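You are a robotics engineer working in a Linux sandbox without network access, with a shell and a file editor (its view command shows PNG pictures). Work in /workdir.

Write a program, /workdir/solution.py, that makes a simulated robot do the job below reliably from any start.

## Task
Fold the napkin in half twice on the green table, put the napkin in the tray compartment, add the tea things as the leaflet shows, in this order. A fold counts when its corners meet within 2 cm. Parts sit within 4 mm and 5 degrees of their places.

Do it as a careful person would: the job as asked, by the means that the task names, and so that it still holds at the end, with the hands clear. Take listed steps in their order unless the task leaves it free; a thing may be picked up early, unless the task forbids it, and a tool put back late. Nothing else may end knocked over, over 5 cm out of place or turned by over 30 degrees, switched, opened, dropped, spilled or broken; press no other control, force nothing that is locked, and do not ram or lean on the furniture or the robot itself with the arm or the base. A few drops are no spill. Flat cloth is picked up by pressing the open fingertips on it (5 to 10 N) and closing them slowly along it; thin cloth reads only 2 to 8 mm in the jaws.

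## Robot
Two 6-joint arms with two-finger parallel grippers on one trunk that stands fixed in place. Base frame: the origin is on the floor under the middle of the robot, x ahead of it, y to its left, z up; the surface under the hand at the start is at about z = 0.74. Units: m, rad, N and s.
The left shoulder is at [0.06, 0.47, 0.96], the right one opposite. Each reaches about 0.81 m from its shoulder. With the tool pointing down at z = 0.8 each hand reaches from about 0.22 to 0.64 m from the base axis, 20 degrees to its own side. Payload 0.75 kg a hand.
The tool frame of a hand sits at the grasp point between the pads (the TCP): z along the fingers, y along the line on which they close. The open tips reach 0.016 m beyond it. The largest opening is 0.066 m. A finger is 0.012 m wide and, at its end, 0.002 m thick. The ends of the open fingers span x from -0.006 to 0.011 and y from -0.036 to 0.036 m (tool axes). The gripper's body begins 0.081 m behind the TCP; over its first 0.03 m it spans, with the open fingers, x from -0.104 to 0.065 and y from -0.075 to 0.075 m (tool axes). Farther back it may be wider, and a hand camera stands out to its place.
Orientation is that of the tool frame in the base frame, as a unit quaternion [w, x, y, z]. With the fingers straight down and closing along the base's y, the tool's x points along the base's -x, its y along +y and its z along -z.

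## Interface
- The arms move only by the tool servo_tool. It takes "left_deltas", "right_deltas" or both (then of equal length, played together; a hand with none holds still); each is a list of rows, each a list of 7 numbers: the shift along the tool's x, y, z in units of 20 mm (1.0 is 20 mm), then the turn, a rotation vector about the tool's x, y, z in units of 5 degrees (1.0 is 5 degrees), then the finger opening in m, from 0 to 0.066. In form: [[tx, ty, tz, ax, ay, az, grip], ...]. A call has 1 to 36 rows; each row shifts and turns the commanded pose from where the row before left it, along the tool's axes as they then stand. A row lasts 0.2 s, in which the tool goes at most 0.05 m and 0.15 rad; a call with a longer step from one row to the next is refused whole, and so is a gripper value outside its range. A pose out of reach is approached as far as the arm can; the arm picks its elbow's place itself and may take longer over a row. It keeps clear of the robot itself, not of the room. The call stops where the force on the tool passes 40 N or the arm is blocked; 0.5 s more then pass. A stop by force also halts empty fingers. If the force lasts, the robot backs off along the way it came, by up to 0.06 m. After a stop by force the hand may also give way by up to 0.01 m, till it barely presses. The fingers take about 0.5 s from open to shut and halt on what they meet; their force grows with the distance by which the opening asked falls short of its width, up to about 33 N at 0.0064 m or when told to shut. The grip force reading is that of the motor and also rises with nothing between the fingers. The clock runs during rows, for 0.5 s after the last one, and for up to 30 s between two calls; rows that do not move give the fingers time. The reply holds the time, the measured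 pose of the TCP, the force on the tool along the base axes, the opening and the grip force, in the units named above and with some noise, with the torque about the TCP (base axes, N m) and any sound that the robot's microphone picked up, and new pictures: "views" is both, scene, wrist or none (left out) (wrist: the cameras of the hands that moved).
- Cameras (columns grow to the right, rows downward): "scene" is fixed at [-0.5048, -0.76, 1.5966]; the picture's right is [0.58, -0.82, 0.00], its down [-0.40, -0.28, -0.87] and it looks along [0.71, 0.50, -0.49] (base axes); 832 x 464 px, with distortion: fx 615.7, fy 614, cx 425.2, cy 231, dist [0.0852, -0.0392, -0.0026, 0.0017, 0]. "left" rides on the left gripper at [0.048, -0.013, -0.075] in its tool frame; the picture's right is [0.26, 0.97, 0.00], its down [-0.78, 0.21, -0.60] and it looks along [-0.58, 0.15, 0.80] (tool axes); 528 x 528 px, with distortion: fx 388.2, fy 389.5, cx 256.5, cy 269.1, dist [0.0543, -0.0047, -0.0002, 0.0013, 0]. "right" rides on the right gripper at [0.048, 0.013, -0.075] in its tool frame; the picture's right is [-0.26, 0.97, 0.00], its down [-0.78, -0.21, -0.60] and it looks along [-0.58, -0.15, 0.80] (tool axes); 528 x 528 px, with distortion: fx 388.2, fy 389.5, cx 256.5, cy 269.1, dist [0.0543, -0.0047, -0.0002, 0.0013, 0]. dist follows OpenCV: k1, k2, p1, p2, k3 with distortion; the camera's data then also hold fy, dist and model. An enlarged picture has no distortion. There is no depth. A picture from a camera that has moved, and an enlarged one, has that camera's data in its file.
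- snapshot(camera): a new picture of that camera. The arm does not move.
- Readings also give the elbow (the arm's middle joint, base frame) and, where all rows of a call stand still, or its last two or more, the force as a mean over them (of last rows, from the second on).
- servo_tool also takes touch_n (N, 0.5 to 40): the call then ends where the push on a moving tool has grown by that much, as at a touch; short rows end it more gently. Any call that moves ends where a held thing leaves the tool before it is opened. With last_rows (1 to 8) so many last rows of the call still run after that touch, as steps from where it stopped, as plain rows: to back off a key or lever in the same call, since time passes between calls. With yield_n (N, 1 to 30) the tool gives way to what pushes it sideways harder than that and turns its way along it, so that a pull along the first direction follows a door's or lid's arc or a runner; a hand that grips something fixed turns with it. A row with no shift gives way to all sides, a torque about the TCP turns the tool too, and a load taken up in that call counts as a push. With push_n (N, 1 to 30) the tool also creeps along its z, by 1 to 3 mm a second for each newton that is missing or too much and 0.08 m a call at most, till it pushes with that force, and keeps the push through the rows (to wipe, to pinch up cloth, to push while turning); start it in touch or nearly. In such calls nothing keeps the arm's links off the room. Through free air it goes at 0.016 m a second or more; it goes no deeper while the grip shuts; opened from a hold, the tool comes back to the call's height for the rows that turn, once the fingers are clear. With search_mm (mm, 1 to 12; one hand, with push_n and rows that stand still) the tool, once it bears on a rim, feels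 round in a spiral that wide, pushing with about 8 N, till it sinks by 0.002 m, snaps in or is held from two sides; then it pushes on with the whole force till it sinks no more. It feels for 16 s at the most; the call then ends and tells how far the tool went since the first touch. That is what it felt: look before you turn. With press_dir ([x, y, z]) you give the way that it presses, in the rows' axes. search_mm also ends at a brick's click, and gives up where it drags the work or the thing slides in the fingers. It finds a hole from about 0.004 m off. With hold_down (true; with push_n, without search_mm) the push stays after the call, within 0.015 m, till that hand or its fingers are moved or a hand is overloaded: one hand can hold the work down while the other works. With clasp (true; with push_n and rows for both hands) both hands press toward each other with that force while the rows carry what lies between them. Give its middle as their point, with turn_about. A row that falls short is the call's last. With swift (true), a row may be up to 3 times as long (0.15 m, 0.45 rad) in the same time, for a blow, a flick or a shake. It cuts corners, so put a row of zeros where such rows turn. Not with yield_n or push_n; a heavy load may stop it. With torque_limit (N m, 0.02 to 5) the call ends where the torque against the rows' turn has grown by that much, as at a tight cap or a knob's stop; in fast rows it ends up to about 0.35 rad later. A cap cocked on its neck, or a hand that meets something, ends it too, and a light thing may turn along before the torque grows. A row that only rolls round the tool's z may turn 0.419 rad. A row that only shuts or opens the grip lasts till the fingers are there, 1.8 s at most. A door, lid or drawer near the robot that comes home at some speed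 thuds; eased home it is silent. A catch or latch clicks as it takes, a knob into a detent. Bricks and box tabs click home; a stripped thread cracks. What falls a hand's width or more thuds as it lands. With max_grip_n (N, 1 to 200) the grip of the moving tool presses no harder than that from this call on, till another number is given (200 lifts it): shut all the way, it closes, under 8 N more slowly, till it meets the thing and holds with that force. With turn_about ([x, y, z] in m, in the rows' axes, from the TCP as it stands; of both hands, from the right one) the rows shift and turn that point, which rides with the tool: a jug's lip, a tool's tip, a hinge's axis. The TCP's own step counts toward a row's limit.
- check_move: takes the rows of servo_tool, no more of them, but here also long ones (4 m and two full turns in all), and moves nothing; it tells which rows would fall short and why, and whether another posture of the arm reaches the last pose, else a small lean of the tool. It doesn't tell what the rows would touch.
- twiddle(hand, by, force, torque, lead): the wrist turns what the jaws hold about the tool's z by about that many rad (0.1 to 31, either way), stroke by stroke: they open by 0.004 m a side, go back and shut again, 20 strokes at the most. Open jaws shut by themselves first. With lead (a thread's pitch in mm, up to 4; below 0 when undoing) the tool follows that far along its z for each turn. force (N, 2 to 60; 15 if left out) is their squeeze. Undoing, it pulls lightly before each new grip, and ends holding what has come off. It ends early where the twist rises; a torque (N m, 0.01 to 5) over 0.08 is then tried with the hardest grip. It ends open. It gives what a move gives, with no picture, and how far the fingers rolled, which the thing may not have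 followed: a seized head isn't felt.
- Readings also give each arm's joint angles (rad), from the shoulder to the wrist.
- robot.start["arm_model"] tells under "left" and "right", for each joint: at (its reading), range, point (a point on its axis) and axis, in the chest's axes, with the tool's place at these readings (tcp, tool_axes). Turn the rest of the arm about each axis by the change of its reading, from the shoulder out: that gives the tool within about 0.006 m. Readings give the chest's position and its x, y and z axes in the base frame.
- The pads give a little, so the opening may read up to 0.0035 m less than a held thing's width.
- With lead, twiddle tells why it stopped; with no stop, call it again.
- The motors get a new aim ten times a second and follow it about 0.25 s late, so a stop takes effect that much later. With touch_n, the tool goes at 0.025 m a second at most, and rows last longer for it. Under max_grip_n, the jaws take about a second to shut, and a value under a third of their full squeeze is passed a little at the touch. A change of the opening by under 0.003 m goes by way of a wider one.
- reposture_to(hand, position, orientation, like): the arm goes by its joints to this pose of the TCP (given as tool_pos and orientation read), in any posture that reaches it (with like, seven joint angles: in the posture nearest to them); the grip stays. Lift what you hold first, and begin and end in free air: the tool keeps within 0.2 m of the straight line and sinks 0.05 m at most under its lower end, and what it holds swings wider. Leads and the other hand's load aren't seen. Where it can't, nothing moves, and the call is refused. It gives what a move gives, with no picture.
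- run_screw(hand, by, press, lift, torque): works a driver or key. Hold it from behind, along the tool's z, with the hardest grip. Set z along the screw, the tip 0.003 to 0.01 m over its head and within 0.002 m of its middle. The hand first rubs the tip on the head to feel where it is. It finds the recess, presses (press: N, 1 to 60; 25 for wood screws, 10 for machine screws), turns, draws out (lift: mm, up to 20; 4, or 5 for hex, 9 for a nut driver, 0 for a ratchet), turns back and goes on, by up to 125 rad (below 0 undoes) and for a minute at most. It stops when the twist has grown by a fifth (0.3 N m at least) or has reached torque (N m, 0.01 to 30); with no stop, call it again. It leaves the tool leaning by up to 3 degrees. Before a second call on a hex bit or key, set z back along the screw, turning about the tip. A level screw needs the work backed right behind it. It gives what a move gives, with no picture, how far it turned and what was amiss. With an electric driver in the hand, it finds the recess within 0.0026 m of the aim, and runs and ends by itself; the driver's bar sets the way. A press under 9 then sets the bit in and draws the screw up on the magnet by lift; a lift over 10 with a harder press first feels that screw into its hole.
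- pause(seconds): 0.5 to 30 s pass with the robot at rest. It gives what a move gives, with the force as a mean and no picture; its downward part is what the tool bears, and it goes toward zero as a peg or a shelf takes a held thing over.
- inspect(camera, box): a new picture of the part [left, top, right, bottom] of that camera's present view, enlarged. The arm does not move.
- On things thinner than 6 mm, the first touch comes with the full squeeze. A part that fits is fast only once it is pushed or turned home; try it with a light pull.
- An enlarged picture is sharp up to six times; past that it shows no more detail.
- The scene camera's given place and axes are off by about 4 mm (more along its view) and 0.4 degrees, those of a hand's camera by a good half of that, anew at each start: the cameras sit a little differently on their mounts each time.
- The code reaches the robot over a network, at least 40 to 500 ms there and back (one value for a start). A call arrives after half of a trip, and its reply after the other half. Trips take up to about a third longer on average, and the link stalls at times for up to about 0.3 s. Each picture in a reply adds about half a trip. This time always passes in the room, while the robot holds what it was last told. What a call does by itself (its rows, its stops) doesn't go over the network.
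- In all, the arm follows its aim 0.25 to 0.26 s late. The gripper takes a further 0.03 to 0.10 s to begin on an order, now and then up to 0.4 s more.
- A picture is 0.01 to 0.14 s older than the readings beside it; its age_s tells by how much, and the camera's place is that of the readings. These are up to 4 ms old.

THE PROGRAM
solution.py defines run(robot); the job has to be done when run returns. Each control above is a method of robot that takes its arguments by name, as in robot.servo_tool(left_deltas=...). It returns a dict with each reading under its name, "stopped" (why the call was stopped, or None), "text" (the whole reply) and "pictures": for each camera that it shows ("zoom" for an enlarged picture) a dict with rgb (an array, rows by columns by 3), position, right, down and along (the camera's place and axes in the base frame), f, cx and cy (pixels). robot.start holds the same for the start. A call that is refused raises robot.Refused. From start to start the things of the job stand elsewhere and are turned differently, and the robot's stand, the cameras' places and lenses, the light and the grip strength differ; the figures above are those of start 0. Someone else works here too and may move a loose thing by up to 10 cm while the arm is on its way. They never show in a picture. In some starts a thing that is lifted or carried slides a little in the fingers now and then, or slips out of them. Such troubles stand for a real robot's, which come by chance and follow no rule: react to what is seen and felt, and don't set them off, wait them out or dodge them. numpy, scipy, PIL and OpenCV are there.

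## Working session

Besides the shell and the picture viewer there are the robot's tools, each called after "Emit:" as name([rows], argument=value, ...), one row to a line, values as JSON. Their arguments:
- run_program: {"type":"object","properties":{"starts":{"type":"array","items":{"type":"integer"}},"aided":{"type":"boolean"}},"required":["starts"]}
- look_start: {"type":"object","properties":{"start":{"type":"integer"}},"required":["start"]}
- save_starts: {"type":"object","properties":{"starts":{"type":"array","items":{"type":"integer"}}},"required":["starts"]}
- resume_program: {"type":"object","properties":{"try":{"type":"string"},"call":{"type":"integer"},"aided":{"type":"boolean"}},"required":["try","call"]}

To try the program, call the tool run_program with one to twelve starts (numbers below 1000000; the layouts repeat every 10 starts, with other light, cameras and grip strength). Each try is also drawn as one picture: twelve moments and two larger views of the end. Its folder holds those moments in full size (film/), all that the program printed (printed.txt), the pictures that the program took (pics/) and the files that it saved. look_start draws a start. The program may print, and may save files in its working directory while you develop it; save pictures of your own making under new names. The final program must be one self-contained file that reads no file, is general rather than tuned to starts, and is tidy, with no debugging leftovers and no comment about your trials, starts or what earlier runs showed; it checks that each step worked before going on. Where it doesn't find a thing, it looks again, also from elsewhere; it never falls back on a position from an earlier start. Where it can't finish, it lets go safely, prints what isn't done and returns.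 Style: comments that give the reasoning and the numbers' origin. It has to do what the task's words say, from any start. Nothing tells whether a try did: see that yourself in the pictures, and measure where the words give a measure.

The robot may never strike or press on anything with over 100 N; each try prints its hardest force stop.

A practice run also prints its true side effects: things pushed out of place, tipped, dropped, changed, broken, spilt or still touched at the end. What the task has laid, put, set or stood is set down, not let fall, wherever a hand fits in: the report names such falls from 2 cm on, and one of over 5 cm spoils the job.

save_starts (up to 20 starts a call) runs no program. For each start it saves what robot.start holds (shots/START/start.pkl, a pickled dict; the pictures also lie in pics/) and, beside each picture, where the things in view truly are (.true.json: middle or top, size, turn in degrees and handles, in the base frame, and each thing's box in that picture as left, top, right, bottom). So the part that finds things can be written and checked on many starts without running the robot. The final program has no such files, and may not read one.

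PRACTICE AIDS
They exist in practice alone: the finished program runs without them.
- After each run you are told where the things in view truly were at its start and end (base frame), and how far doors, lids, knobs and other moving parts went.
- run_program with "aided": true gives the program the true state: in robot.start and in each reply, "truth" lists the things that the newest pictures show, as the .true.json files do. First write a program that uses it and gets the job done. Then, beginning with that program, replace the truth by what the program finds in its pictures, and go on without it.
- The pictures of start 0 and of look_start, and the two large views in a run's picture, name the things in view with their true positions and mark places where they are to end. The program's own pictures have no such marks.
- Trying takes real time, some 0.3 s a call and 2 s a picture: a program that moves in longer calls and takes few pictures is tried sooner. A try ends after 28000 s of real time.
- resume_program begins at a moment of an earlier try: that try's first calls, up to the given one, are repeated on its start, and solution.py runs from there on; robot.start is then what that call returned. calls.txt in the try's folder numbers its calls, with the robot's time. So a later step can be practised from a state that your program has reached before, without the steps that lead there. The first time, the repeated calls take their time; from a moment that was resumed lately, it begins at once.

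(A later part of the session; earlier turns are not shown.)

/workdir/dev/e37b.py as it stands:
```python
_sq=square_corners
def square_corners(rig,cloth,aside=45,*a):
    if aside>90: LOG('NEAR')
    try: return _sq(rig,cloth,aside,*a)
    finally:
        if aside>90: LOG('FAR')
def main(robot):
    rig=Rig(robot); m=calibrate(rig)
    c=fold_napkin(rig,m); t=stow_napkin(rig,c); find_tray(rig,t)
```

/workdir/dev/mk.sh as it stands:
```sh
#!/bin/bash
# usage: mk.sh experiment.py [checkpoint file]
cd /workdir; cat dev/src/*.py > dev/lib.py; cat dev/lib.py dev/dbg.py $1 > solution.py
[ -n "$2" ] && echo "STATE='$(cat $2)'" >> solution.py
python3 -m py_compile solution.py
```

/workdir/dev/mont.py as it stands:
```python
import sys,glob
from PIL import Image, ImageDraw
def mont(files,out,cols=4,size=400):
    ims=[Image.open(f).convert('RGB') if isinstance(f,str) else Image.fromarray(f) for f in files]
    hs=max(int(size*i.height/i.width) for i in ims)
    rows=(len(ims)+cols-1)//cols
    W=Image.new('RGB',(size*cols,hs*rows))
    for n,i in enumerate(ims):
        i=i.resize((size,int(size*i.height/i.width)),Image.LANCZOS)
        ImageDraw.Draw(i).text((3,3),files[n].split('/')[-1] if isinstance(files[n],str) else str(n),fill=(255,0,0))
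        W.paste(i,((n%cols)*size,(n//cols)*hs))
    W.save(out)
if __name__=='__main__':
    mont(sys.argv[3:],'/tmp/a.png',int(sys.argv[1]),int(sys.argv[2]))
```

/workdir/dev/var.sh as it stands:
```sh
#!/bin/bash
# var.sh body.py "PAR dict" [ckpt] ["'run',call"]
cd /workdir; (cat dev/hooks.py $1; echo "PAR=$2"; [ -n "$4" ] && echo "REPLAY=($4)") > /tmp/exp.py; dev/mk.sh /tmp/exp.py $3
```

Emit:
run_program(starts=[210,211,212,213,214,215,216,217,218,219])

```text
start 210: the program ran to its end; ended at 676 s after 298 calls; force stops 0; side effects: none; picture: runs/090_start210/film.png
truly, at the start (base frame, m): napkin middle [0.474, 0.04, 0.74], its own corners [[0.306, 0.191, 0.74], [0.323, -0.128, 0.74], [0.642, -0.112, 0.74], [0.625, 0.208, 0.74]], 100% lying open; green table top [0.614, 0.0, 0.74], turned -90.0 degrees; tray compartment top [0.418, -0.315, 0.746], turned -90.0 degrees; pink tea beaker middle [0.648, 0.395, 0.785], turned -105.0 degrees; steel tea strainer middle [0.472, 0.388, 0.773], turned -102.0 degrees; panda lid middle [0.336, 0.433, 0.759], turned -76.0 degrees; green tea caddy middle [0.578, 0.281, 0.771], turned -62.0 degrees; yellow sugar pot middle [0.427, 0.282, 0.766], turned -114.0 degrees; yellow sugar lid middle [0.343, 0.269, 0.755], turned -60.0 degrees; bamboo tea tray middle [0.466, -0.315, 0.752], turned -90.0 degrees
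truly, at the end (base frame, m): napkin middle [0.413, -0.318, 0.749], its own corners [[0.474, -0.229, 0.747], [0.475, -0.239, 0.747], [0.467, -0.23, 0.746], [0.474, -0.237, 0.748]], 20% lying open; green table top [0.614, 0.0, 0.74], turned -90.0 degrees; tray compartment top [0.418, -0.316, 0.746], turned -90.0 degrees; pink tea beaker middle [0.584, -0.232, 0.791], turned 165.0 degrees; steel tea strainer middle [0.583, -0.232, 0.819], turned 176.0 degrees; panda lid middle [0.582, -0.232, 0.864], turned -88.0 degrees; green tea caddy middle [0.584, -0.317, 0.777], turned -108.0 degrees; yellow sugar pot middle [0.584, -0.398, 0.772], turned -173.0 degrees; yellow sugar lid middle [0.585, -0.398, 0.806], turned -136.0 degrees; bamboo tea tray middle [0.466, -0.316, 0.752], turned -90.0 degrees
The napkin is folded and in the tray, and so are the tea things.

start 211: the program ran to its end; ended at 696 s after 367 calls; force stops 0; side effects: none; picture: runs/090_start211/film.png
truly, at the start (base frame, m): napkin middle [0.474, 0.04, 0.74], its own corners [[0.306, 0.191, 0.74], [0.323, -0.128, 0.74], [0.642, -0.112, 0.74], [0.625, 0.208, 0.74]], 100% lying open; green table top [0.614, 0.0, 0.74], turned -90.0 degrees; tray compartment top [0.418, -0.315, 0.746], turned -90.0 degrees; pink tea beaker middle [0.69, 0.318, 0.785], turned -56.0 degrees; steel tea strainer middle [0.537, 0.449, 0.773], turned -92.0 degrees; panda lid middle [0.315, 0.407, 0.759], turned -72.0 degrees; green tea caddy middle [0.692, 0.175, 0.771], turned -94.0 degrees; yellow sugar pot middle [0.556, 0.322, 0.766], turned -77.0 degrees; yellow sugar lid middle [0.475, 0.317, 0.755], turned -106.0 degrees
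truly, at the end (base frame, m): napkin middle [0.415, -0.311, 0.753], its own corners [[0.477, -0.235, 0.746], [0.47, -0.23, 0.748], [0.479, -0.24, 0.746], [0.473, -0.252, 0.748]], 19% lying open; green table top [0.614, 0.0, 0.74], turned -90.0 degrees; tray compartment top [0.418, -0.317, 0.746], turned -90.0 degrees; pink tea beaker middle [0.583, -0.234, 0.791], turned -134.0 degrees; steel tea strainer middle [0.582, -0.235, 0.819], turned 175.0 degrees; panda lid middle [0.583, -0.234, 0.864], turned -89.0 degrees; green tea caddy middle [0.583, -0.318, 0.777], turned -107.0 degrees; yellow sugar pot middle [0.584, -0.399, 0.772], turned -138.0 degrees; yellow sugar lid middle [0.584, -0.398, 0.806], turned 164.0 degrees; bamboo tea tray middle [0.466, -0.317, 0.752], turned -90.0 degrees
The napkin is folded and in the tray, and so are the tea things.

start 212: the program ran to its end; ended at 631 s after 317 calls; force stops 0; side effects: none; picture: runs/090_start212/film.png
truly, at the start (base frame, m): napkin middle [0.474, 0.04, 0.74], its own corners [[0.306, 0.191, 0.74], [0.323, -0.128, 0.74], [0.642, -0.112, 0.74], [0.625, 0.208, 0.74]], 100% lying open; green table top [0.614, 0.0, 0.74], turned -90.0 degrees; tray compartment top [0.418, -0.315, 0.746], turned -90.0 degrees; pink tea beaker middle [0.648, 0.398, 0.785], turned -102.0 degrees; steel tea strainer middle [0.432, 0.388, 0.773], turned -56.0 degrees; panda lid middle [0.322, 0.419, 0.759], turned -69.0 degrees; green tea caddy middle [0.679, 0.177, 0.771], turned -85.0 degrees; yellow sugar pot middle [0.558, 0.32, 0.766], turned -127.0 degrees; yellow sugar lid middle [0.328, 0.297, 0.755], turned -123.0 degrees; bamboo tea tray middle [0.466, -0.315, 0.752], turned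 -90.0 degrees
truly, at the end (base frame, m): napkin middle [0.415, -0.313, 0.75], its own corners [[0.471, -0.234, 0.748], [0.462, -0.231, 0.748], [0.471, -0.235, 0.746], [0.466, -0.238, 0.75]], 20% lying open; green table top [0.614, 0.0, 0.74], turned -90.0 degrees; tray compartment top [0.419, -0.315, 0.746], turned -90.0 degrees; pink tea beaker middle [0.585, -0.234, 0.791], turned 174.0 degrees; steel tea strainer middle [0.585, -0.235, 0.819], turned -141.0 degrees; panda lid middle [0.586, -0.235, 0.864], turned -90.0 degrees; green tea caddy middle [0.585, -0.318, 0.777], turned -113.0 degrees; yellow sugar pot middle [0.585, -0.399, 0.772], turned 173.0 degrees; yellow sugar lid middle [0.585, -0.398, 0.806], turned 163.0 degrees; bamboo tea tray middle [0.467, -0.316, 0.752], turned -90.0 degrees
The napkin is folded and in the tray, and so are the tea things.

start 213: the program ran to its end; ended at 500 s after 278 calls; force stops 0; side effects: none; picture: runs/090_start213/film.png
truly, at the start (base frame, m): napkin middle [0.474, 0.04, 0.74], its own corners [[0.306, 0.191, 0.74], [0.323, -0.128, 0.74], [0.642, -0.112, 0.74], [0.625, 0.208, 0.74]], 100% lying open; green table top [0.614, 0.0, 0.74], turned -90.0 degrees; tray compartment top [0.418, -0.315, 0.746], turned -90.0 degrees; pink tea beaker middle [0.556, 0.407, 0.785], turned -96.0 degrees; steel tea strainer middle [0.455, 0.405, 0.773], turned -81.0 degrees; panda lid middle [0.361, 0.439, 0.759], turned -78.0 degrees; green tea caddy middle [0.702, 0.286, 0.771], turned -100.0 degrees; yellow sugar pot middle [0.455, 0.327, 0.766], turned -74.0 degrees; yellow sugar lid middle [0.329, 0.306, 0.755], turned -61.0 degrees
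truly, at the end (base frame, m): napkin middle [0.409, -0.317, 0.75], its own corners [[0.469, -0.23, 0.747], [0.472, -0.236, 0.747], [0.472, -0.235, 0.746], [0.471, -0.236, 0.748]], 21% lying open; green table top [0.614, 0.0, 0.74], turned -90.0 degrees; tray compartment top [0.418, -0.315, 0.746], turned -90.0 degrees; pink tea beaker middle [0.583, -0.232, 0.791], turned -172.0 degrees; steel tea strainer middle [0.582, -0.233, 0.819], turned -156.0 degrees; panda lid middle [0.582, -0.232, 0.864], turned -88.0 degrees; green tea caddy middle [0.584, -0.317, 0.777], turned -160.0 degrees; yellow sugar pot middle [0.583, -0.398, 0.772], turned -134.0 degrees; yellow sugar lid middle [0.584, -0.398, 0.806], turned -136.0 degrees; bamboo tea tray middle [0.466, -0.315, 0.752], turned -90.0 degrees
The napkin is folded and in the tray, and so are the tea things.

start 214: the program ran to its end; ended at 628 s after 298 calls; force stops 0; side effects: none; picture: runs/090_start214/film.png
truly, at the start (base frame, m): napkin middle [0.474, 0.04, 0.74], its own corners [[0.306, 0.191, 0.74], [0.323, -0.128, 0.74], [0.642, -0.112, 0.74], [0.625, 0.208, 0.74]], 100% lying open; green table top [0.614, 0.0, 0.74], turned -90.0 degrees; tray compartment top [0.418, -0.315, 0.746], turned -90.0 degrees; pink tea beaker middle [0.71, 0.292, 0.785], turned -128.0 degrees; steel tea strainer middle [0.466, 0.376, 0.773], turned -95.0 degrees; panda lid middle [0.334, 0.383, 0.759], turned -76.0 degrees; green tea caddy middle [0.618, 0.296, 0.771], turned -114.0 degrees; yellow sugar pot middle [0.498, 0.294, 0.766], turned -117.0 degrees; yellow sugar lid middle [0.408, 0.267, 0.755], turned -85.0 degrees; bamboo tea tray middle [0.466, -0.315, 0.752], turned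 -90.0 degrees
truly, at the end (base frame, m): napkin middle [0.411, -0.321, 0.749], its own corners [[0.478, -0.243, 0.747], [0.487, -0.246, 0.747], [0.486, -0.247, 0.746], [0.47, -0.247, 0.748]], 21% lying open; green table top [0.614, 0.0, 0.74], turned -90.0 degrees; tray compartment top [0.415, -0.316, 0.746], turned -90.0 degrees; pink tea beaker middle [0.579, -0.234, 0.791], turned 150.0 degrees; steel tea strainer middle [0.58, -0.234, 0.819], turned -174.0 degrees; panda lid middle [0.581, -0.233, 0.864], turned -90.0 degrees; green tea caddy middle [0.58, -0.318, 0.777], turned -174.0 degrees; yellow sugar pot middle [0.58, -0.398, 0.772], turned -160.0 degrees; yellow sugar lid middle [0.58, -0.397, 0.806], turned -160.0 degrees; bamboo tea tray middle [0.463, -0.316, 0.752], turned -90.0 degrees
The napkin is folded and in the tray, and so are the tea things.

start 215: the program ran to its end; ended at 579 s after 329 calls; force stops 0; side effects: none; picture: runs/090_start215/film.png
truly, at the start (base frame, m): napkin middle [0.474, 0.04, 0.74], its own corners [[0.306, 0.191, 0.74], [0.323, -0.128, 0.74], [0.642, -0.111, 0.74], [0.625, 0.208, 0.74]], 100% lying open; green table top [0.614, 0.0, 0.74], turned -90.0 degrees; tray compartment top [0.418, -0.315, 0.746], turned -90.0 degrees; pink tea beaker middle [0.688, 0.424, 0.785], turned -65.0 degrees; steel tea strainer middle [0.447, 0.383, 0.773], turned -95.0 degrees; panda lid middle [0.341, 0.453, 0.759], turned -100.0 degrees; green tea caddy middle [0.634, 0.325, 0.771], turned -69.0 degrees; yellow sugar pot middle [0.551, 0.292, 0.766], turned -106.0 degrees; yellow sugar lid middle [0.313, 0.313, 0.755], turned -55.0 degrees; bamboo tea tray middle [0.466, -0.315,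 0.752], turned -90.0 degrees
truly, at the end (base frame, m): napkin middle [0.412, -0.308, 0.75], its own corners [[0.468, -0.23, 0.746], [0.465, -0.232, 0.747], [0.467, -0.227, 0.746], [0.471, -0.234, 0.746]], 19% lying open; green table top [0.614, 0.0, 0.74], turned -90.0 degrees; tray compartment top [0.418, -0.315, 0.746], turned -90.0 degrees; pink tea beaker middle [0.583, -0.233, 0.791], turned -156.0 degrees; steel tea strainer middle [0.583, -0.233, 0.819], turned -168.0 degrees; panda lid middle [0.584, -0.232, 0.864], turned -89.0 degrees; green tea caddy middle [0.584, -0.317, 0.777], turned -114.0 degrees; yellow sugar pot middle [0.585, -0.397, 0.772], turned -167.0 degrees; yellow sugar lid middle [0.585, -0.397, 0.806], turned -130.0 degrees; bamboo tea tray middle [0.466, -0.315, 0.752], turned -90.0 degrees
The napkin is folded and in the tray, and so are the tea things.

start 216: the program ran to its end; ended at 577 s after 310 calls; force stops 0; side effects: none; picture: runs/090_start216/film.png
truly, at the start (base frame, m): napkin middle [0.474, 0.04, 0.74], its own corners [[0.306, 0.191, 0.74], [0.323, -0.128, 0.74], [0.642, -0.111, 0.74], [0.625, 0.208, 0.74]], 100% lying open; green table top [0.614, 0.0, 0.74], turned -90.0 degrees; tray compartment top [0.418, -0.315, 0.746], turned -90.0 degrees; pink tea beaker middle [0.613, 0.383, 0.785], turned -85.0 degrees; steel tea strainer middle [0.499, 0.395, 0.773], turned -53.0 degrees; panda lid middle [0.314, 0.4, 0.759], turned -66.0 degrees; green tea caddy middle [0.637, 0.272, 0.771], turned -109.0 degrees; yellow sugar pot middle [0.549, 0.306, 0.766], turned -92.0 degrees; yellow sugar lid middle [0.319, 0.262, 0.755], turned -98.0 degrees; bamboo tea tray middle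 [0.466, -0.315, 0.752], turned -90.0 degrees
truly, at the end (base frame, m): napkin middle [0.413, -0.318, 0.75], its own corners [[0.471, -0.23, 0.748], [0.477, -0.234, 0.747], [0.473, -0.231, 0.746], [0.473, -0.237, 0.748]], 21% lying open; green table top [0.614, 0.0, 0.74], turned -90.0 degrees; tray compartment top [0.418, -0.315, 0.746], turned -90.0 degrees; pink tea beaker middle [0.583, -0.232, 0.791], turned -161.0 degrees; steel tea strainer middle [0.584, -0.231, 0.819], turned -130.0 degrees; panda lid middle [0.584, -0.23, 0.864], turned -89.0 degrees; green tea caddy middle [0.583, -0.317, 0.777], turned -169.0 degrees; yellow sugar pot middle [0.582, -0.398, 0.772], turned -154.0 degrees; yellow sugar lid middle [0.582, -0.397, 0.806], turned -158.0 degrees; bamboo tea tray middle [0.466, -0.315, 0.752], turned -90.0 degrees
The napkin is folded and in the tray, and so are the tea things.

start 217: the program ran to its end; ended at 582 s after 311 calls; force stops 0; side effects: none; picture: runs/090_start217/film.png
truly, at the start (base frame, m): napkin middle [0.474, 0.04, 0.74], its own corners [[0.306, 0.191, 0.74], [0.323, -0.128, 0.74], [0.642, -0.112, 0.74], [0.625, 0.208, 0.74]], 100% lying open; green table top [0.614, 0.0, 0.74], turned -90.0 degrees; tray compartment top [0.418, -0.315, 0.746], turned -90.0 degrees; pink tea beaker middle [0.653, 0.32, 0.785], turned -66.0 degrees; steel tea strainer middle [0.476, 0.462, 0.773], turned -65.0 degrees; panda lid middle [0.352, 0.458, 0.759], turned -77.0 degrees; green tea caddy middle [0.695, 0.218, 0.771], turned -115.0 degrees; yellow sugar pot middle [0.521, 0.311, 0.766], turned -124.0 degrees; yellow sugar lid middle [0.407, 0.279, 0.755], turned -113.0 degrees; bamboo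 tea tray middle [0.466, -0.315, 0.752], turned -90.0 degrees
truly, at the end (base frame, m): napkin middle [0.417, -0.323, 0.75], its own corners [[0.482, -0.239, 0.747], [0.473, -0.247, 0.747], [0.481, -0.244, 0.746], [0.48, -0.245, 0.748]], 19% lying open; green table top [0.614, 0.0, 0.74], turned -90.0 degrees; tray compartment top [0.421, -0.318, 0.746], turned -89.0 degrees; pink tea beaker middle [0.586, -0.232, 0.791], turned -140.0 degrees; steel tea strainer middle [0.588, -0.232, 0.819], turned -155.0 degrees; panda lid middle [0.588, -0.231, 0.864], turned -88.0 degrees; green tea caddy middle [0.587, -0.317, 0.777], turned -144.0 degrees; yellow sugar pot middle [0.589, -0.397, 0.772], turned 160.0 degrees; yellow sugar lid middle [0.589, -0.397, 0.806], turned 174.0 degrees; bamboo tea tray middle [0.469, -0.317, 0.752], turned -89.0 degrees
The napkin is folded and in the tray, and so are the tea things.

start 218: the program ran to its end; ended at 636 s after 345 calls; force stops 0; side effects: none; picture: runs/090_start218/film.png
truly, at the start (base frame, m): napkin middle [0.524, 0.04, 0.74], its own corners [[0.356, 0.191, 0.74], [0.373, -0.128, 0.74], [0.692, -0.112, 0.74], [0.675, 0.208, 0.74]], 100% lying open; tray compartment top [0.468, -0.315, 0.746], turned -90.0 degrees; pink tea beaker middle [0.713, 0.334, 0.785], turned -111.0 degrees; steel tea strainer middle [0.618, 0.33, 0.773], turned -75.0 degrees; panda lid middle [0.391, 0.447, 0.759], turned -68.0 degrees; green tea caddy middle [0.643, 0.245, 0.771], turned -85.0 degrees; yellow sugar pot middle [0.53, 0.33, 0.766], turned -115.0 degrees; yellow sugar lid middle [0.438, 0.332, 0.755], turned -86.0 degrees; bamboo tea tray middle [0.516, -0.315, 0.752], turned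 -90.0 degrees; pink sticker tin middle [0.434, 1.035, 0.748], turned -6.0 degrees
truly, at the end (base frame, m): napkin middle [0.454, -0.309, 0.75], its own corners [[0.512, -0.23, 0.747], [0.511, -0.224, 0.746], [0.516, -0.233, 0.746], [0.506, -0.233, 0.753]], 21% lying open; green table top [0.664, 0.0, 0.74], turned -90.0 degrees; tray compartment top [0.466, -0.316, 0.746], turned -90.0 degrees; pink tea beaker middle [0.632, -0.234, 0.791], turned 170.0 degrees; steel tea strainer middle [0.632, -0.236, 0.819], turned -144.0 degrees; panda lid middle [0.633, -0.235, 0.864], turned -92.0 degrees; green tea caddy middle [0.632, -0.319, 0.777], turned -115.0 degrees; yellow sugar pot middle [0.63, -0.399, 0.772], turned -173.0 degrees; yellow sugar lid middle [0.63, -0.399, 0.806], turned -162.0 degrees; bamboo tea tray middle [0.514, -0.316, 0.752], turned -90.0 degrees
The napkin is folded and in the tray, and so are the tea things.

start 219: the program ran to its end; ended at 78 s after 55 calls; force stops 0; side effects: none; picture: runs/090_start219/film.png
truly, at the start (base frame, m): napkin middle [0.474, 0.04, 0.74], its own corners [[0.306, 0.191, 0.74], [0.323, -0.128, 0.74], [0.642, -0.111, 0.74], [0.625, 0.208, 0.74]], 100% lying open; green table top [0.614, 0.0, 0.74], turned -90.0 degrees; tray compartment top [0.418, -0.315, 0.746], turned -90.0 degrees; pink tea beaker middle [0.563, 0.424, 0.785], turned -96.0 degrees; steel tea strainer middle [0.457, 0.449, 0.773], turned -102.0 degrees; panda lid middle [0.45, 0.297, 0.759], turned -70.0 degrees; green tea caddy middle [0.674, 0.174, 0.771], turned -107.0 degrees; yellow sugar pot middle [0.568, 0.339, 0.766], turned -99.0 degrees; yellow sugar lid middle [0.317, 0.316, 0.755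], turned -110.0 degrees; bamboo tea tray middle [0.466, -0.315, 0.752], turned -90.0 degrees
truly, at the end (base frame, m): napkin middle [0.446, 0.04, 0.741], its own corners [[0.296, 0.187, 0.74], [0.328, -0.131, 0.74], [0.594, -0.108, 0.74], [0.565, 0.211, 0.74]], 86% lying open; green table top [0.614, 0.0, 0.74], turned -90.0 degrees; tray compartment top [0.418, -0.315, 0.746], turned -90.0 degrees; pink tea beaker middle [0.563, 0.424, 0.785], turned -96.0 degrees; steel tea strainer middle [0.457, 0.449, 0.773], turned -102.0 degrees; panda lid middle [0.45, 0.297, 0.759], turned -70.0 degrees; green tea caddy middle [0.674, 0.174, 0.771], turned -107.0 degrees; yellow sugar pot middle [0.568, 0.339, 0.766], turned -99.0 degrees; yellow sugar lid middle [0.317, 0.316, 0.755], turned -110.0 degrees; bamboo tea tray middle [0.466, -0.315, 0.752], turned -90.0 degrees
Stopped: the napkin lies neither flat nor neatly folded. Not done: fold the napkin twice, put the napkin in the tray, add the beaker, add the strainer, add the panda lid, add the caddy, add the sugar pot, add the sugar lid.
```

```bash
cd /workdir; sed -n 22,56p runs/090_start219/calls.txt | cut -c1-200; ls runs/090_start219/pics | tr '\n' ' ' | sed 's/[0-9a-z_]*\.json//g'
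```

```text
22 24.8 s inspect
23 40.0 s servo_tool
24 40.1 s snapshot
25 40.3 s snapshot
26 42.8 s servo_tool
27 44.9 s servo_tool
28 45.0 s snapshot
29 45.3 s snapshot
30 46.7 s servo_tool
31 48.2 s servo_tool
32 49.3 s servo_tool
33 50.3 s servo_tool
34 51.4 s servo_tool
35 52.8 s servo_tool
36 55.1 s servo_tool
37 56.4 s servo_tool
38 58.0 s servo_tool
39 60.5 s servo_tool
40 62.2 s servo_tool
41 64.5 s servo_tool
42 64.6 s snapshot
43 64.8 s snapshot
44 66.5 s servo_tool
45 66.7 s snapshot
46 66.9 s snapshot
47 68.7 s servo_tool
48 68.9 s snapshot
49 69.1 s snapshot
50 71.0 s servo_tool
51 71.2 s snapshot
52 71.4 s snapshot
53 73.3 s servo_tool
54 75.2 s servo_tool
55 78.4 s servo_tool
 000_left.png  000_right.png  000_scene.png  002_right.png  004_left.png  006_right.png  008_left.png  009_right.png  012_left.png  013_right.png  015_left.png  016_right.png  019_left.png  020_right.png  022_left.png  023_right.png  026_zoom.png  029_left.png  030_right.png  033_left.png  035_right.png  051_left.png  052_right.png  054_left.png  055_right.png  058_left.png  059_right.png  061_left.png  062_right.png 
```

View /workdir/runs/090_start219/film.png

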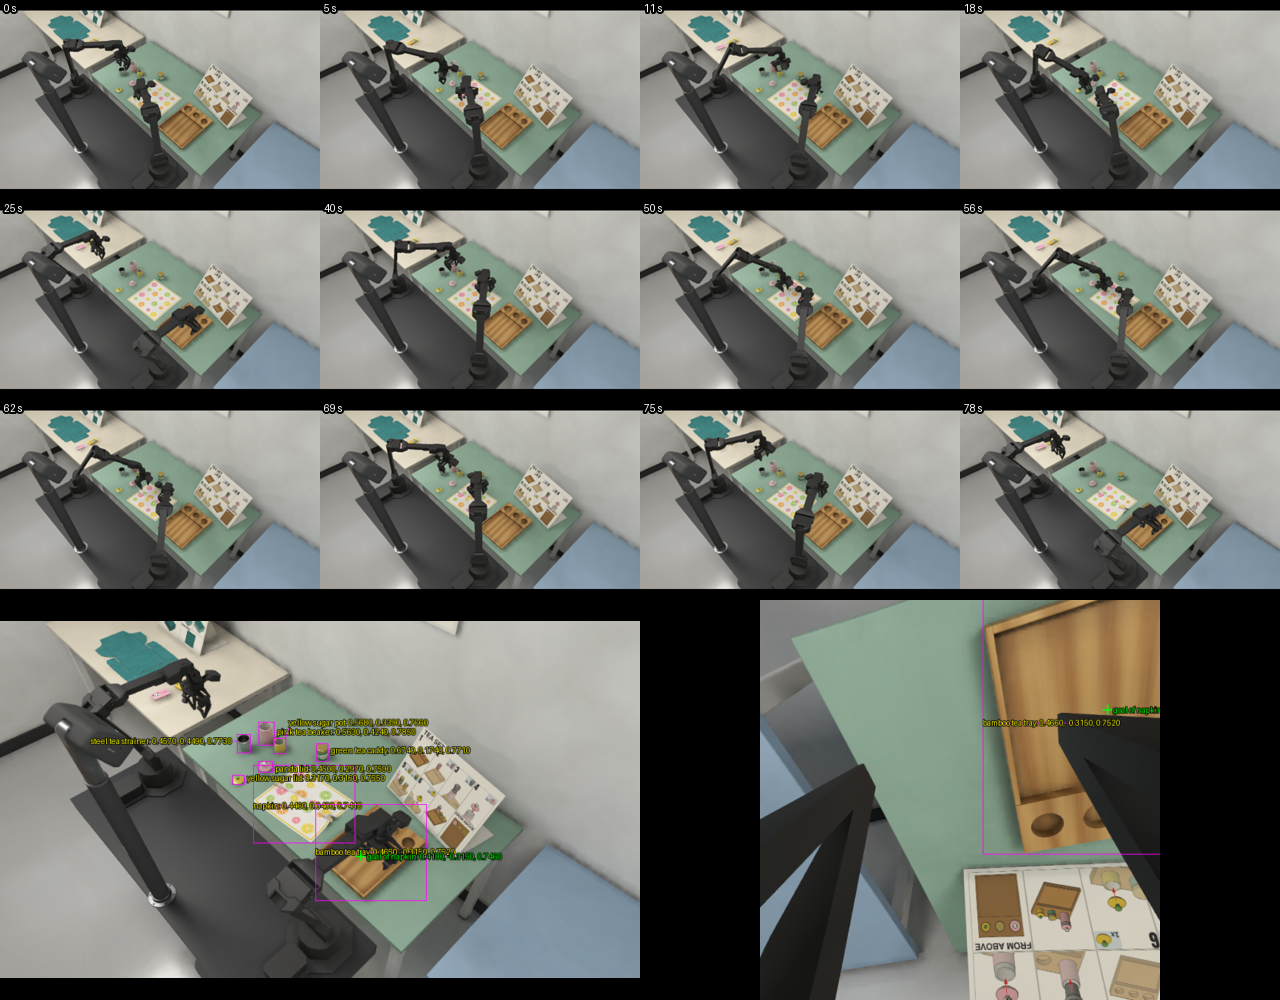

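```bash
cd /workdir; dev/var.sh dev/e37b.py "dict(pic=1)"; grep -h "\] pinch" runs/08[39]*/log.txt | cut -d' ' -f4- | paste - - - | head -24; ls runs/090_start211/pics/*.png | sed -n 20,70p | xargs -n1 basename | tr '\n' ' '; python3 dev/mont.py 4 400 runs/090_start219/pics/0{33_left,35_right,51_left,52_right}.png
```

```text
[(0.0016, 29.6), (0.0016, 29.7)]	[(0.0022, 12.8), (0.0022, 13.9)]	[(0.0022, 15.8)]
[(0.0015, 33.3), (0.0015, 32.7)]	[(0.0022, 10.4), (0.002, 17.8)]	[(0.0019, 9.6)]
[(0.0015, 33.0), (0.0018, 22.4)]	[(0.0021, 10.9), (0.0021, 19.1)]	[(0.0024, 14.7)]
[(0.0016, 33.2), (0.0016, 33.1)]	[(0.002, 16.4), (0.0022, 15.3)]	[(0.0022, 10.1)]
[(0.0017, 23.9), (0.0017, 33.1)]	[(0.0023, 10.2), (0.002, 19.7)]	[(0.0023, 10.1)]
[(0.0017, 23.4), (0.0017, 32.2)]	[(0.002, 16.6), (0.0022, 18.4)]	[(0.0022, 17.4)]
[(0.0017, 29.6), (0.0017, 30.1)]	[(0.002, 13.4), (0.002, 12.4)]	[(0.0017, 11.8)]
[(0.0017, 21.0), (0.0018, 21.3)]	[(0.0021, 12.6), (0.0022, 10.7)]	[(0.0022, 11.9)]
[(0.0016, 30.9), (0.0016, 31.4)]	[(0.0022, 12.6), (0.0022, 12.8)]	[(0.0022, 16.0)]
[(0.0016, 24.0), (0.0016, 33.4)]	[(0.0019, 17.8), (0.0022, 18.4)]	[(0.0021, 14.8)]
[(0.0016, 31.7), (0.0018, 32.1)]	[(0.0021, 16.2), (0.0022, 15.2)]	[(0.0022, 10.5)]
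[(0.0017, 20.2), (0.0017, 18.8)]	[(0.0022, 11.4), (0.0022, 12.7)]	[(0.0022, 13.4)]
[(0.0015, 32.6), (0.0015, 24.8)]	[(0.002, 19.1), (0.0022, 10.5)]	[(0.0024, 16.6)]
[(0.0016, 23.0), (0.0016, 32.7)]	[(0.002, 19.8), (0.002, 17.4)]	[(0.0022, 10.3)]
[(0.0018, 33.3), (0.0015, 33.0)]	[(0.0021, 9.8), (0.0021, 19.3)]	[(0.0021, 10.0)]
[(0.0016, 23.3), (0.0016, 33.0)]	[(0.002, 15.8), (0.0022, 10.6)]	[(0.0018, 14.7)]
[(0.0017, 32.8), (0.0017, 33.5)]	[(0.002, 14.3), (0.002, 19.0)]	[(0.0023, 10.3)]
[(0.0016, 20.9), (0.0016, 20.7)]	[(0.0022, 13.0), (0.0023, 10.8)]	[(0.0023, 10.8)]
[(0.0015, 29.9), (0.0018, 30.1)]	[(0.0021, 16.1), (0.0021, 12.5)]	[(0.0021, 12.6)]
[(0.0016, 16.7), (0.0016, 21.0)]	[(0.0022, 10.4), (0.0022, 12.0)]	[(0.0024, 10.8)]
[(0.0016, 20.9), (0.0017, 21.5)]	[(0.0021, 10.8), (0.0023, 10.9)]	[(0.0023, 12.0)]
[(0.0016, 27.8), (0.0016, 28.2)]	[(0.0022, 11.0), (0.0022, 16.6)]	[(0.0023, 10.9)]
[(0.0016, 32.5), (0.0018, 31.8)]	[(0.0021, 13.6), (0.0022, 16.7)]	[(0.0022, 15.2)]
[(0.0017, 22.7), (0.0017, 23.4)]	[(0.0022, 13.3), (0.0022, 11.1)]	[(0.0024, 11.0)]
033_left.png 034_right.png 055_left.png 056_right.png 063_right.png 064_left.png 085_left.png 086_right.png 090_right.png 092_right.png 105_right.png 107_right.png 110_left.png 111_right.png 114_right.png 117_right.png 132_right.png 134_right.png 136_right.png 139_right.png 141_right.png 144_left.png 147_left.png 152_left.png 160_right.png 166_right.png 174_right.png 176_left.png 178_left.png 184_left.png 192_right.png 197_right.png 206_right.png 208_left.png 211_left.png 216_left.png 224_right.png 230_right.png 233_right.png 240_right.png 242_left.png 244_left.png 248_right.png 254_right.png 256_right.png 264_right.png 266_left.png 268_left.png 271_right.png 278_right.png 280_right.png 
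```

View /tmp/a.png

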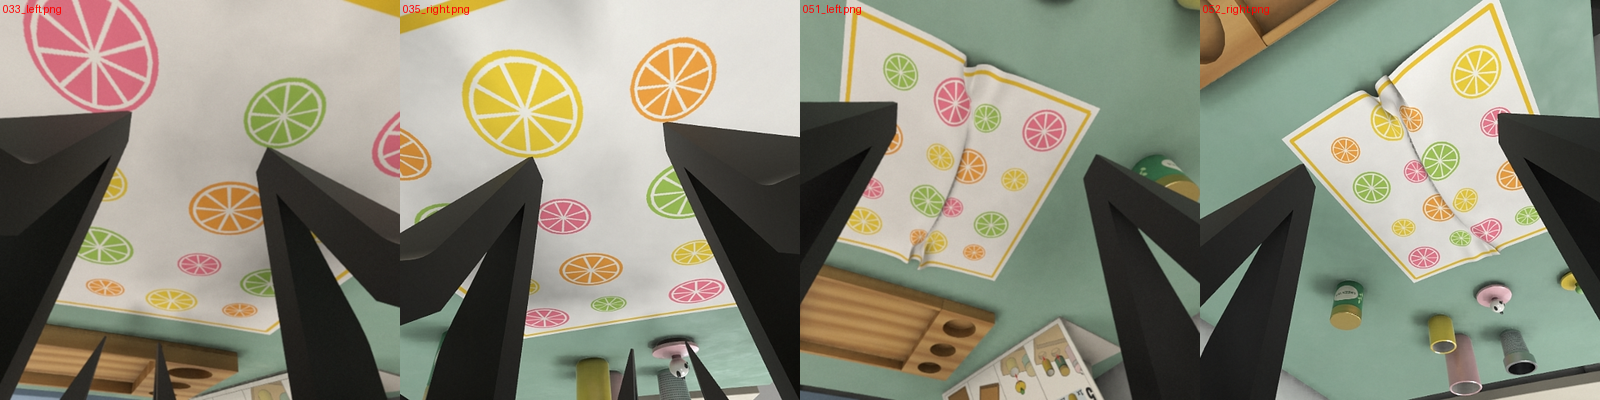

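Emit:
run_program(starts=[219,211], aided=true)

```text
start 219: the program ran to its end; ended at 185 s after 99 calls; force stops 0; side effects: none; picture: runs/091_start219/film.png
truly, at the start (base frame, m): napkin middle [0.474, 0.04, 0.74], its own corners [[0.306, 0.191, 0.74], [0.323, -0.128, 0.74], [0.642, -0.111, 0.74], [0.625, 0.208, 0.74]], 100% lying open; green table top [0.614, 0.0, 0.74], turned -90.0 degrees; tray compartment top [0.418, -0.315, 0.746], turned -90.0 degrees; pink tea beaker middle [0.563, 0.424, 0.785], turned -96.0 degrees; steel tea strainer middle [0.457, 0.449, 0.773], turned -102.0 degrees; panda lid middle [0.45, 0.297, 0.759], turned -70.0 degrees; green tea caddy middle [0.674, 0.174, 0.771], turned -107.0 degrees; yellow sugar pot middle [0.568, 0.339, 0.766], turned -99.0 degrees; yellow sugar lid middle [0.317, 0.316, 0.755], turned -110.0 degrees; bamboo tea tray middle [0.466, -0.315, 0.752], turned -90.0 degrees
truly, at the end (base frame, m): napkin middle [0.414, -0.319, 0.749], its own corners [[0.475, -0.234, 0.747], [0.48, -0.238, 0.747], [0.479, -0.238, 0.746], [0.476, -0.243, 0.748]], 19% lying open; green table top [0.614, 0.0, 0.74], turned -90.0 degrees; tray compartment top [0.418, -0.315, 0.746], turned -90.0 degrees; pink tea beaker middle [0.563, 0.424, 0.785], turned -96.0 degrees; steel tea strainer middle [0.457, 0.449, 0.773], turned -102.0 degrees; panda lid middle [0.45, 0.297, 0.759], turned -70.0 degrees; green tea caddy middle [0.674, 0.174, 0.771], turned -107.0 degrees; yellow sugar pot middle [0.568, 0.339, 0.766], turned -99.0 degrees; yellow sugar lid middle [0.317, 0.316, 0.755], turned -110.0 degrees; bamboo tea tray middle [0.466, -0.315, 0.752], turned -90.0 degrees

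start 211: the program ran to its end; ended at 240 s after 129 calls; force stops 0; side effects: none; picture: runs/091_start211/film.png
truly, at the start (base frame, m): napkin middle [0.474, 0.04, 0.74], its own corners [[0.306, 0.191, 0.74], [0.323, -0.128, 0.74], [0.642, -0.112, 0.74], [0.625, 0.208, 0.74]], 100% lying open; green table top [0.614, 0.0, 0.74], turned -90.0 degrees; tray compartment top [0.418, -0.315, 0.746], turned -90.0 degrees; pink tea beaker middle [0.69, 0.318, 0.785], turned -56.0 degrees; steel tea strainer middle [0.537, 0.449, 0.773], turned -92.0 degrees; panda lid middle [0.315, 0.407, 0.759], turned -72.0 degrees; green tea caddy middle [0.692, 0.175, 0.771], turned -94.0 degrees; yellow sugar pot middle [0.556, 0.322, 0.766], turned -77.0 degrees; yellow sugar lid middle [0.475, 0.317, 0.755], turned -106.0 degrees
truly, at the end (base frame, m): napkin middle [0.414, -0.301, 0.753], its own corners [[0.455, -0.21, 0.749], [0.445, -0.212, 0.746], [0.456, -0.224, 0.746], [0.464, -0.236, 0.749]], 19% lying open; green table top [0.614, 0.0, 0.74], turned -90.0 degrees; tray compartment top [0.418, -0.315, 0.746], turned -90.0 degrees; pink tea beaker middle [0.69, 0.318, 0.785], turned -56.0 degrees; steel tea strainer middle [0.537, 0.449, 0.773], turned -92.0 degrees; panda lid middle [0.315, 0.407, 0.759], turned -72.0 degrees; green tea caddy middle [0.692, 0.175, 0.771], turned -94.0 degrees; yellow sugar pot middle [0.556, 0.322, 0.766], turned -77.0 degrees; yellow sugar lid middle [0.475, 0.317, 0.755], turned -106.0 degrees; bamboo tea tray middle [0.466, -0.315, 0.752], turned -90.0 degrees
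```

```bash
cd /workdir; grep -v CKPT runs/091_start211/log.txt | cut -c1-170 | tail -42; python3 dev/mont.py 6 266 runs/091_start211/s*.png; cat > solution.py <<'E'
def run(robot):
    s=robot.start
    print({k:s[k] for k in s if 'grip' in k or k=='stopped' or 'force' in k or 'tool_pos' in k})
E
```

```text
[25 38s]  TRUE [0.474  0.0397 0.74  ] top 0.74 d01,02,03,12,13,23 [319. 452. 319. 319. 452. 320.] [[-168, 151], [-151, -168], [168, -152], [151, 168]]
[25 38s] cloth [0.4748 0.0401 0.74  ] 2.8876 0.3219 0.3217 0.9955 0
[28 43s] match left 0.9927 [-0.0002  0.      0.    ]
[29 43s] match right 0.9873 [-0.0004  0.0006  0.    ]
[38 56s] pinch [(0.0017, 24.2), (0.0017, 24.2)]
[39 60s] up [(0.0017, 24.9), (0.0017, 23.4)]
[40 67s] down [(0.0017, 23.9), (0.0017, 23.9)]
[45 74s]  TRUE [0.448  0.008  0.7405] top 0.755 d01,02,03,12,13,23 [320. 320.   3.   1. 321. 321.] [[-7, 160], [8, -160], [9, -160], [-10, 160]]
[45 74s] cloth [0.3776 0.0047 0.74  ] 2.9957 0.1474 0.3212 0.983 1
[50 86s] match right 0.9711 [-0.0004 -0.0002  0.    ]
[51 86s] match left 0.987 [0.0006 0.001  0.    ]
[59 109s] pinch [(0.002, 19.3), (0.0022, 10.3)]
[60 113s] up [(0.002, 18.9), (0.0021, 10.8)]
[61 119s] down [(0.002, 19.2), (0.0021, 10.0)]
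[67 131s]  TRUE [0.4365 0.048  0.7408] top 0.762 d01,02,03,12,13,23 [15.  2.  5. 16. 14.  4.] [[5, -1], [-9, 7], [4, -3], [1, -3]]
[67 131s] cloth [ 0.3742 -0.0255  0.74  ] 4.1347 0.1478 0.1534 0.8895 2
[72 143s] ST look  437,45,2 | 441,47,1 | 428,55,0 | 440,45,0 =15
[72 143s] corners [0.4276 0.0551 0.74  ] [0.442  0.0467 0.74  ] 0.0167
[77 151s] ST a 20.9 437,45,3 | 441,47,0 | 427,55,0 | 440,45,0 =16
[79 152s] ST b 7.4 433,44,1 | 435,51,0 | 432,51,0 | 434,49,0 =7
[85 162s] ST look  435,47,4 | 436,51,0 | 428,52,0 | 435,49,0 =9
[85 162s] corners [0.4274 0.0509 0.74  ] [0.4366 0.0469 0.74  ] 0.01
[88 166s]  TRUE [0.4335 0.0498 0.741 ] top 0.761 d01,02,03,12,13,23 [8. 2. 6. 8. 9. 4.] [[3, 1], [-6, 2], [2, -1], [2, -3]]
[91 173s] tray TRUE [0.4335 0.0498 0.741 ] top 0.761 d01,02,03,12,13,23 [8. 2. 6. 8. 9. 4.] [[3, 1], [-6, 2], [2, -1], [2, -3]]
[93 177s] edge 0.0054
[93 177s] match right 0.8985 [0.0026 0.001  0.    ]
[102 190s] pinch [(0.0018, 14.6)]
[103 196s] down 0.0018 15.0
[107 203s] tray TRUE [ 0.4553 -0.224   0.7472] top 0.772 d01,02,03,12,13,23 [15. 15. 29. 25. 38. 14.] [[1, 10], [-14, 12], [4, -5], [10, -17]]
[107 203s] stowed [0.0032 0.0077 0.    ] 15.4034 0.1454 0.1607 0.8471 2
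[107 203s] NEAR
[111 211s] ST look  465,-241,11 | 456,-214,6 | 441,-212,6 | 459,-229,6 =37
[111 211s] corners [ 0.3309 -0.2571  0.746 ] [ 0.3317 -0.2563  0.746 ] 0.0011
[111 211s] FAR
[115 219s] ST look  465,-241,11 | 456,-214,6 | 441,-212,6 | 459,-229,6 =37
[115 219s] corners [ 0.4407 -0.2141  0.746 ] [ 0.4559 -0.2189  0.746 ] 0.0159
[119 226s] ST a 20.2 466,-240,7 | 458,-213,6 | 442,-211,6 | 461,-228,6 =37
[121 229s] ST b 7.2 465,-236,10 | 455,-211,7 | 444,-213,6 | 455,-225,6 =31
[127 237s] ST look  464,-236,9 | 455,-210,9 | 445,-212,6 | 456,-224,6 =30
[127 237s] corners [ 0.4453 -0.2167  0.746 ] [ 0.4525 -0.2183  0.746 ] 0.0074
[129 240s] tray TRUE [ 0.455  -0.2205  0.7475] top 0.77 d01,02,03,12,13,23 [11. 14. 28. 16. 31. 15.] [[0, 11], [-10, 9], [1, -4], [9, -15]]
[129 240s] real time 1145.4614698886871 cpu 19.212019594
```

View /tmp/a.png

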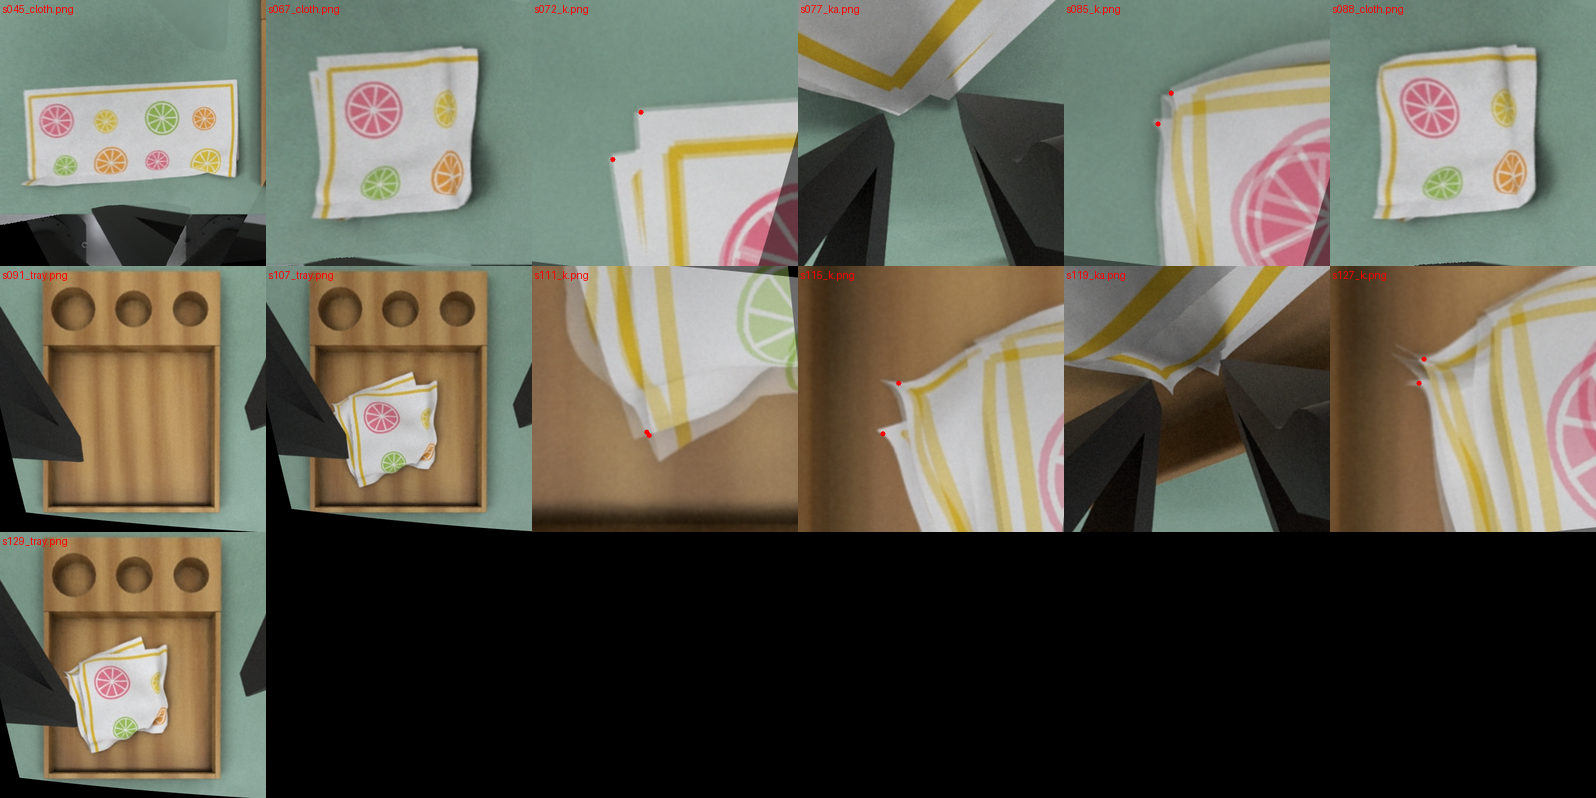

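Emit:
resume_program(try="090_start219", call=38)

```text
start 219: the program ran to its end; ended at 58 s after 0 calls; force stops 0; side effects: tea napkin is still touched; picture: runs/092_start219/film.png
truly, at the start (base frame, m): napkin middle [0.474, 0.04, 0.74], its own corners [[0.306, 0.191, 0.74], [0.323, -0.128, 0.74], [0.642, -0.111, 0.74], [0.625, 0.208, 0.74]], 100% lying open; green table top [0.614, 0.0, 0.74], turned -90.0 degrees; tray compartment top [0.418, -0.315, 0.746], turned -90.0 degrees; pink tea beaker middle [0.563, 0.424, 0.785], turned -96.0 degrees; steel tea strainer middle [0.457, 0.449, 0.773], turned -102.0 degrees; panda lid middle [0.45, 0.297, 0.759], turned -70.0 degrees; green tea caddy middle [0.674, 0.174, 0.771], turned -107.0 degrees; yellow sugar pot middle [0.568, 0.339, 0.766], turned -99.0 degrees; yellow sugar lid middle [0.317, 0.316, 0.755], turned -110.0 degrees; bamboo tea tray middle [0.466, -0.315, 0.752], turned -90.0 degrees
truly, at the end (base frame, m): napkin middle [0.475, 0.038, 0.741], its own corners [[0.326, 0.186, 0.74], [0.359, -0.133, 0.74], [0.615, -0.115, 0.74], [0.599, 0.205, 0.74]], 85% lying open; tray compartment top [0.418, -0.315, 0.746], turned -90.0 degrees; pink tea beaker middle [0.563, 0.424, 0.785], turned -96.0 degrees; steel tea strainer middle [0.457, 0.449, 0.773], turned -102.0 degrees; panda lid middle [0.45, 0.297, 0.759], turned -70.0 degrees; green tea caddy middle [0.674, 0.174, 0.771], turned -107.0 degrees; yellow sugar pot middle [0.568, 0.339, 0.766], turned -99.0 degrees; yellow sugar lid middle [0.317, 0.316, 0.755], turned -110.0 degrees; bamboo tea tray middle [0.466, -0.315, 0.752], turned -90.0 degrees; tea tray leaflet middle [0.804, -0.367,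 0.873], turned -101.0 degrees
{'stopped': None, 'left_tool_pos': [0.4694, 0.1458, 0.7585], 'left_force': [-1.5, 0.0, 9.3], 'left_mean force': [1.9, -1.13, 10.15], 'left_grip_width': 0.0, 'left_grip_force': 12.5, 'right_tool_pos': [0.4825, -0.0703, 0.7574], 'right_force': [1.1, 1.9, 4.5], 'right_mean force': [-3.91, -2.93, 4.68], 'right_grip_width': 0.0017, 'right_grip_force': 23.0}
```

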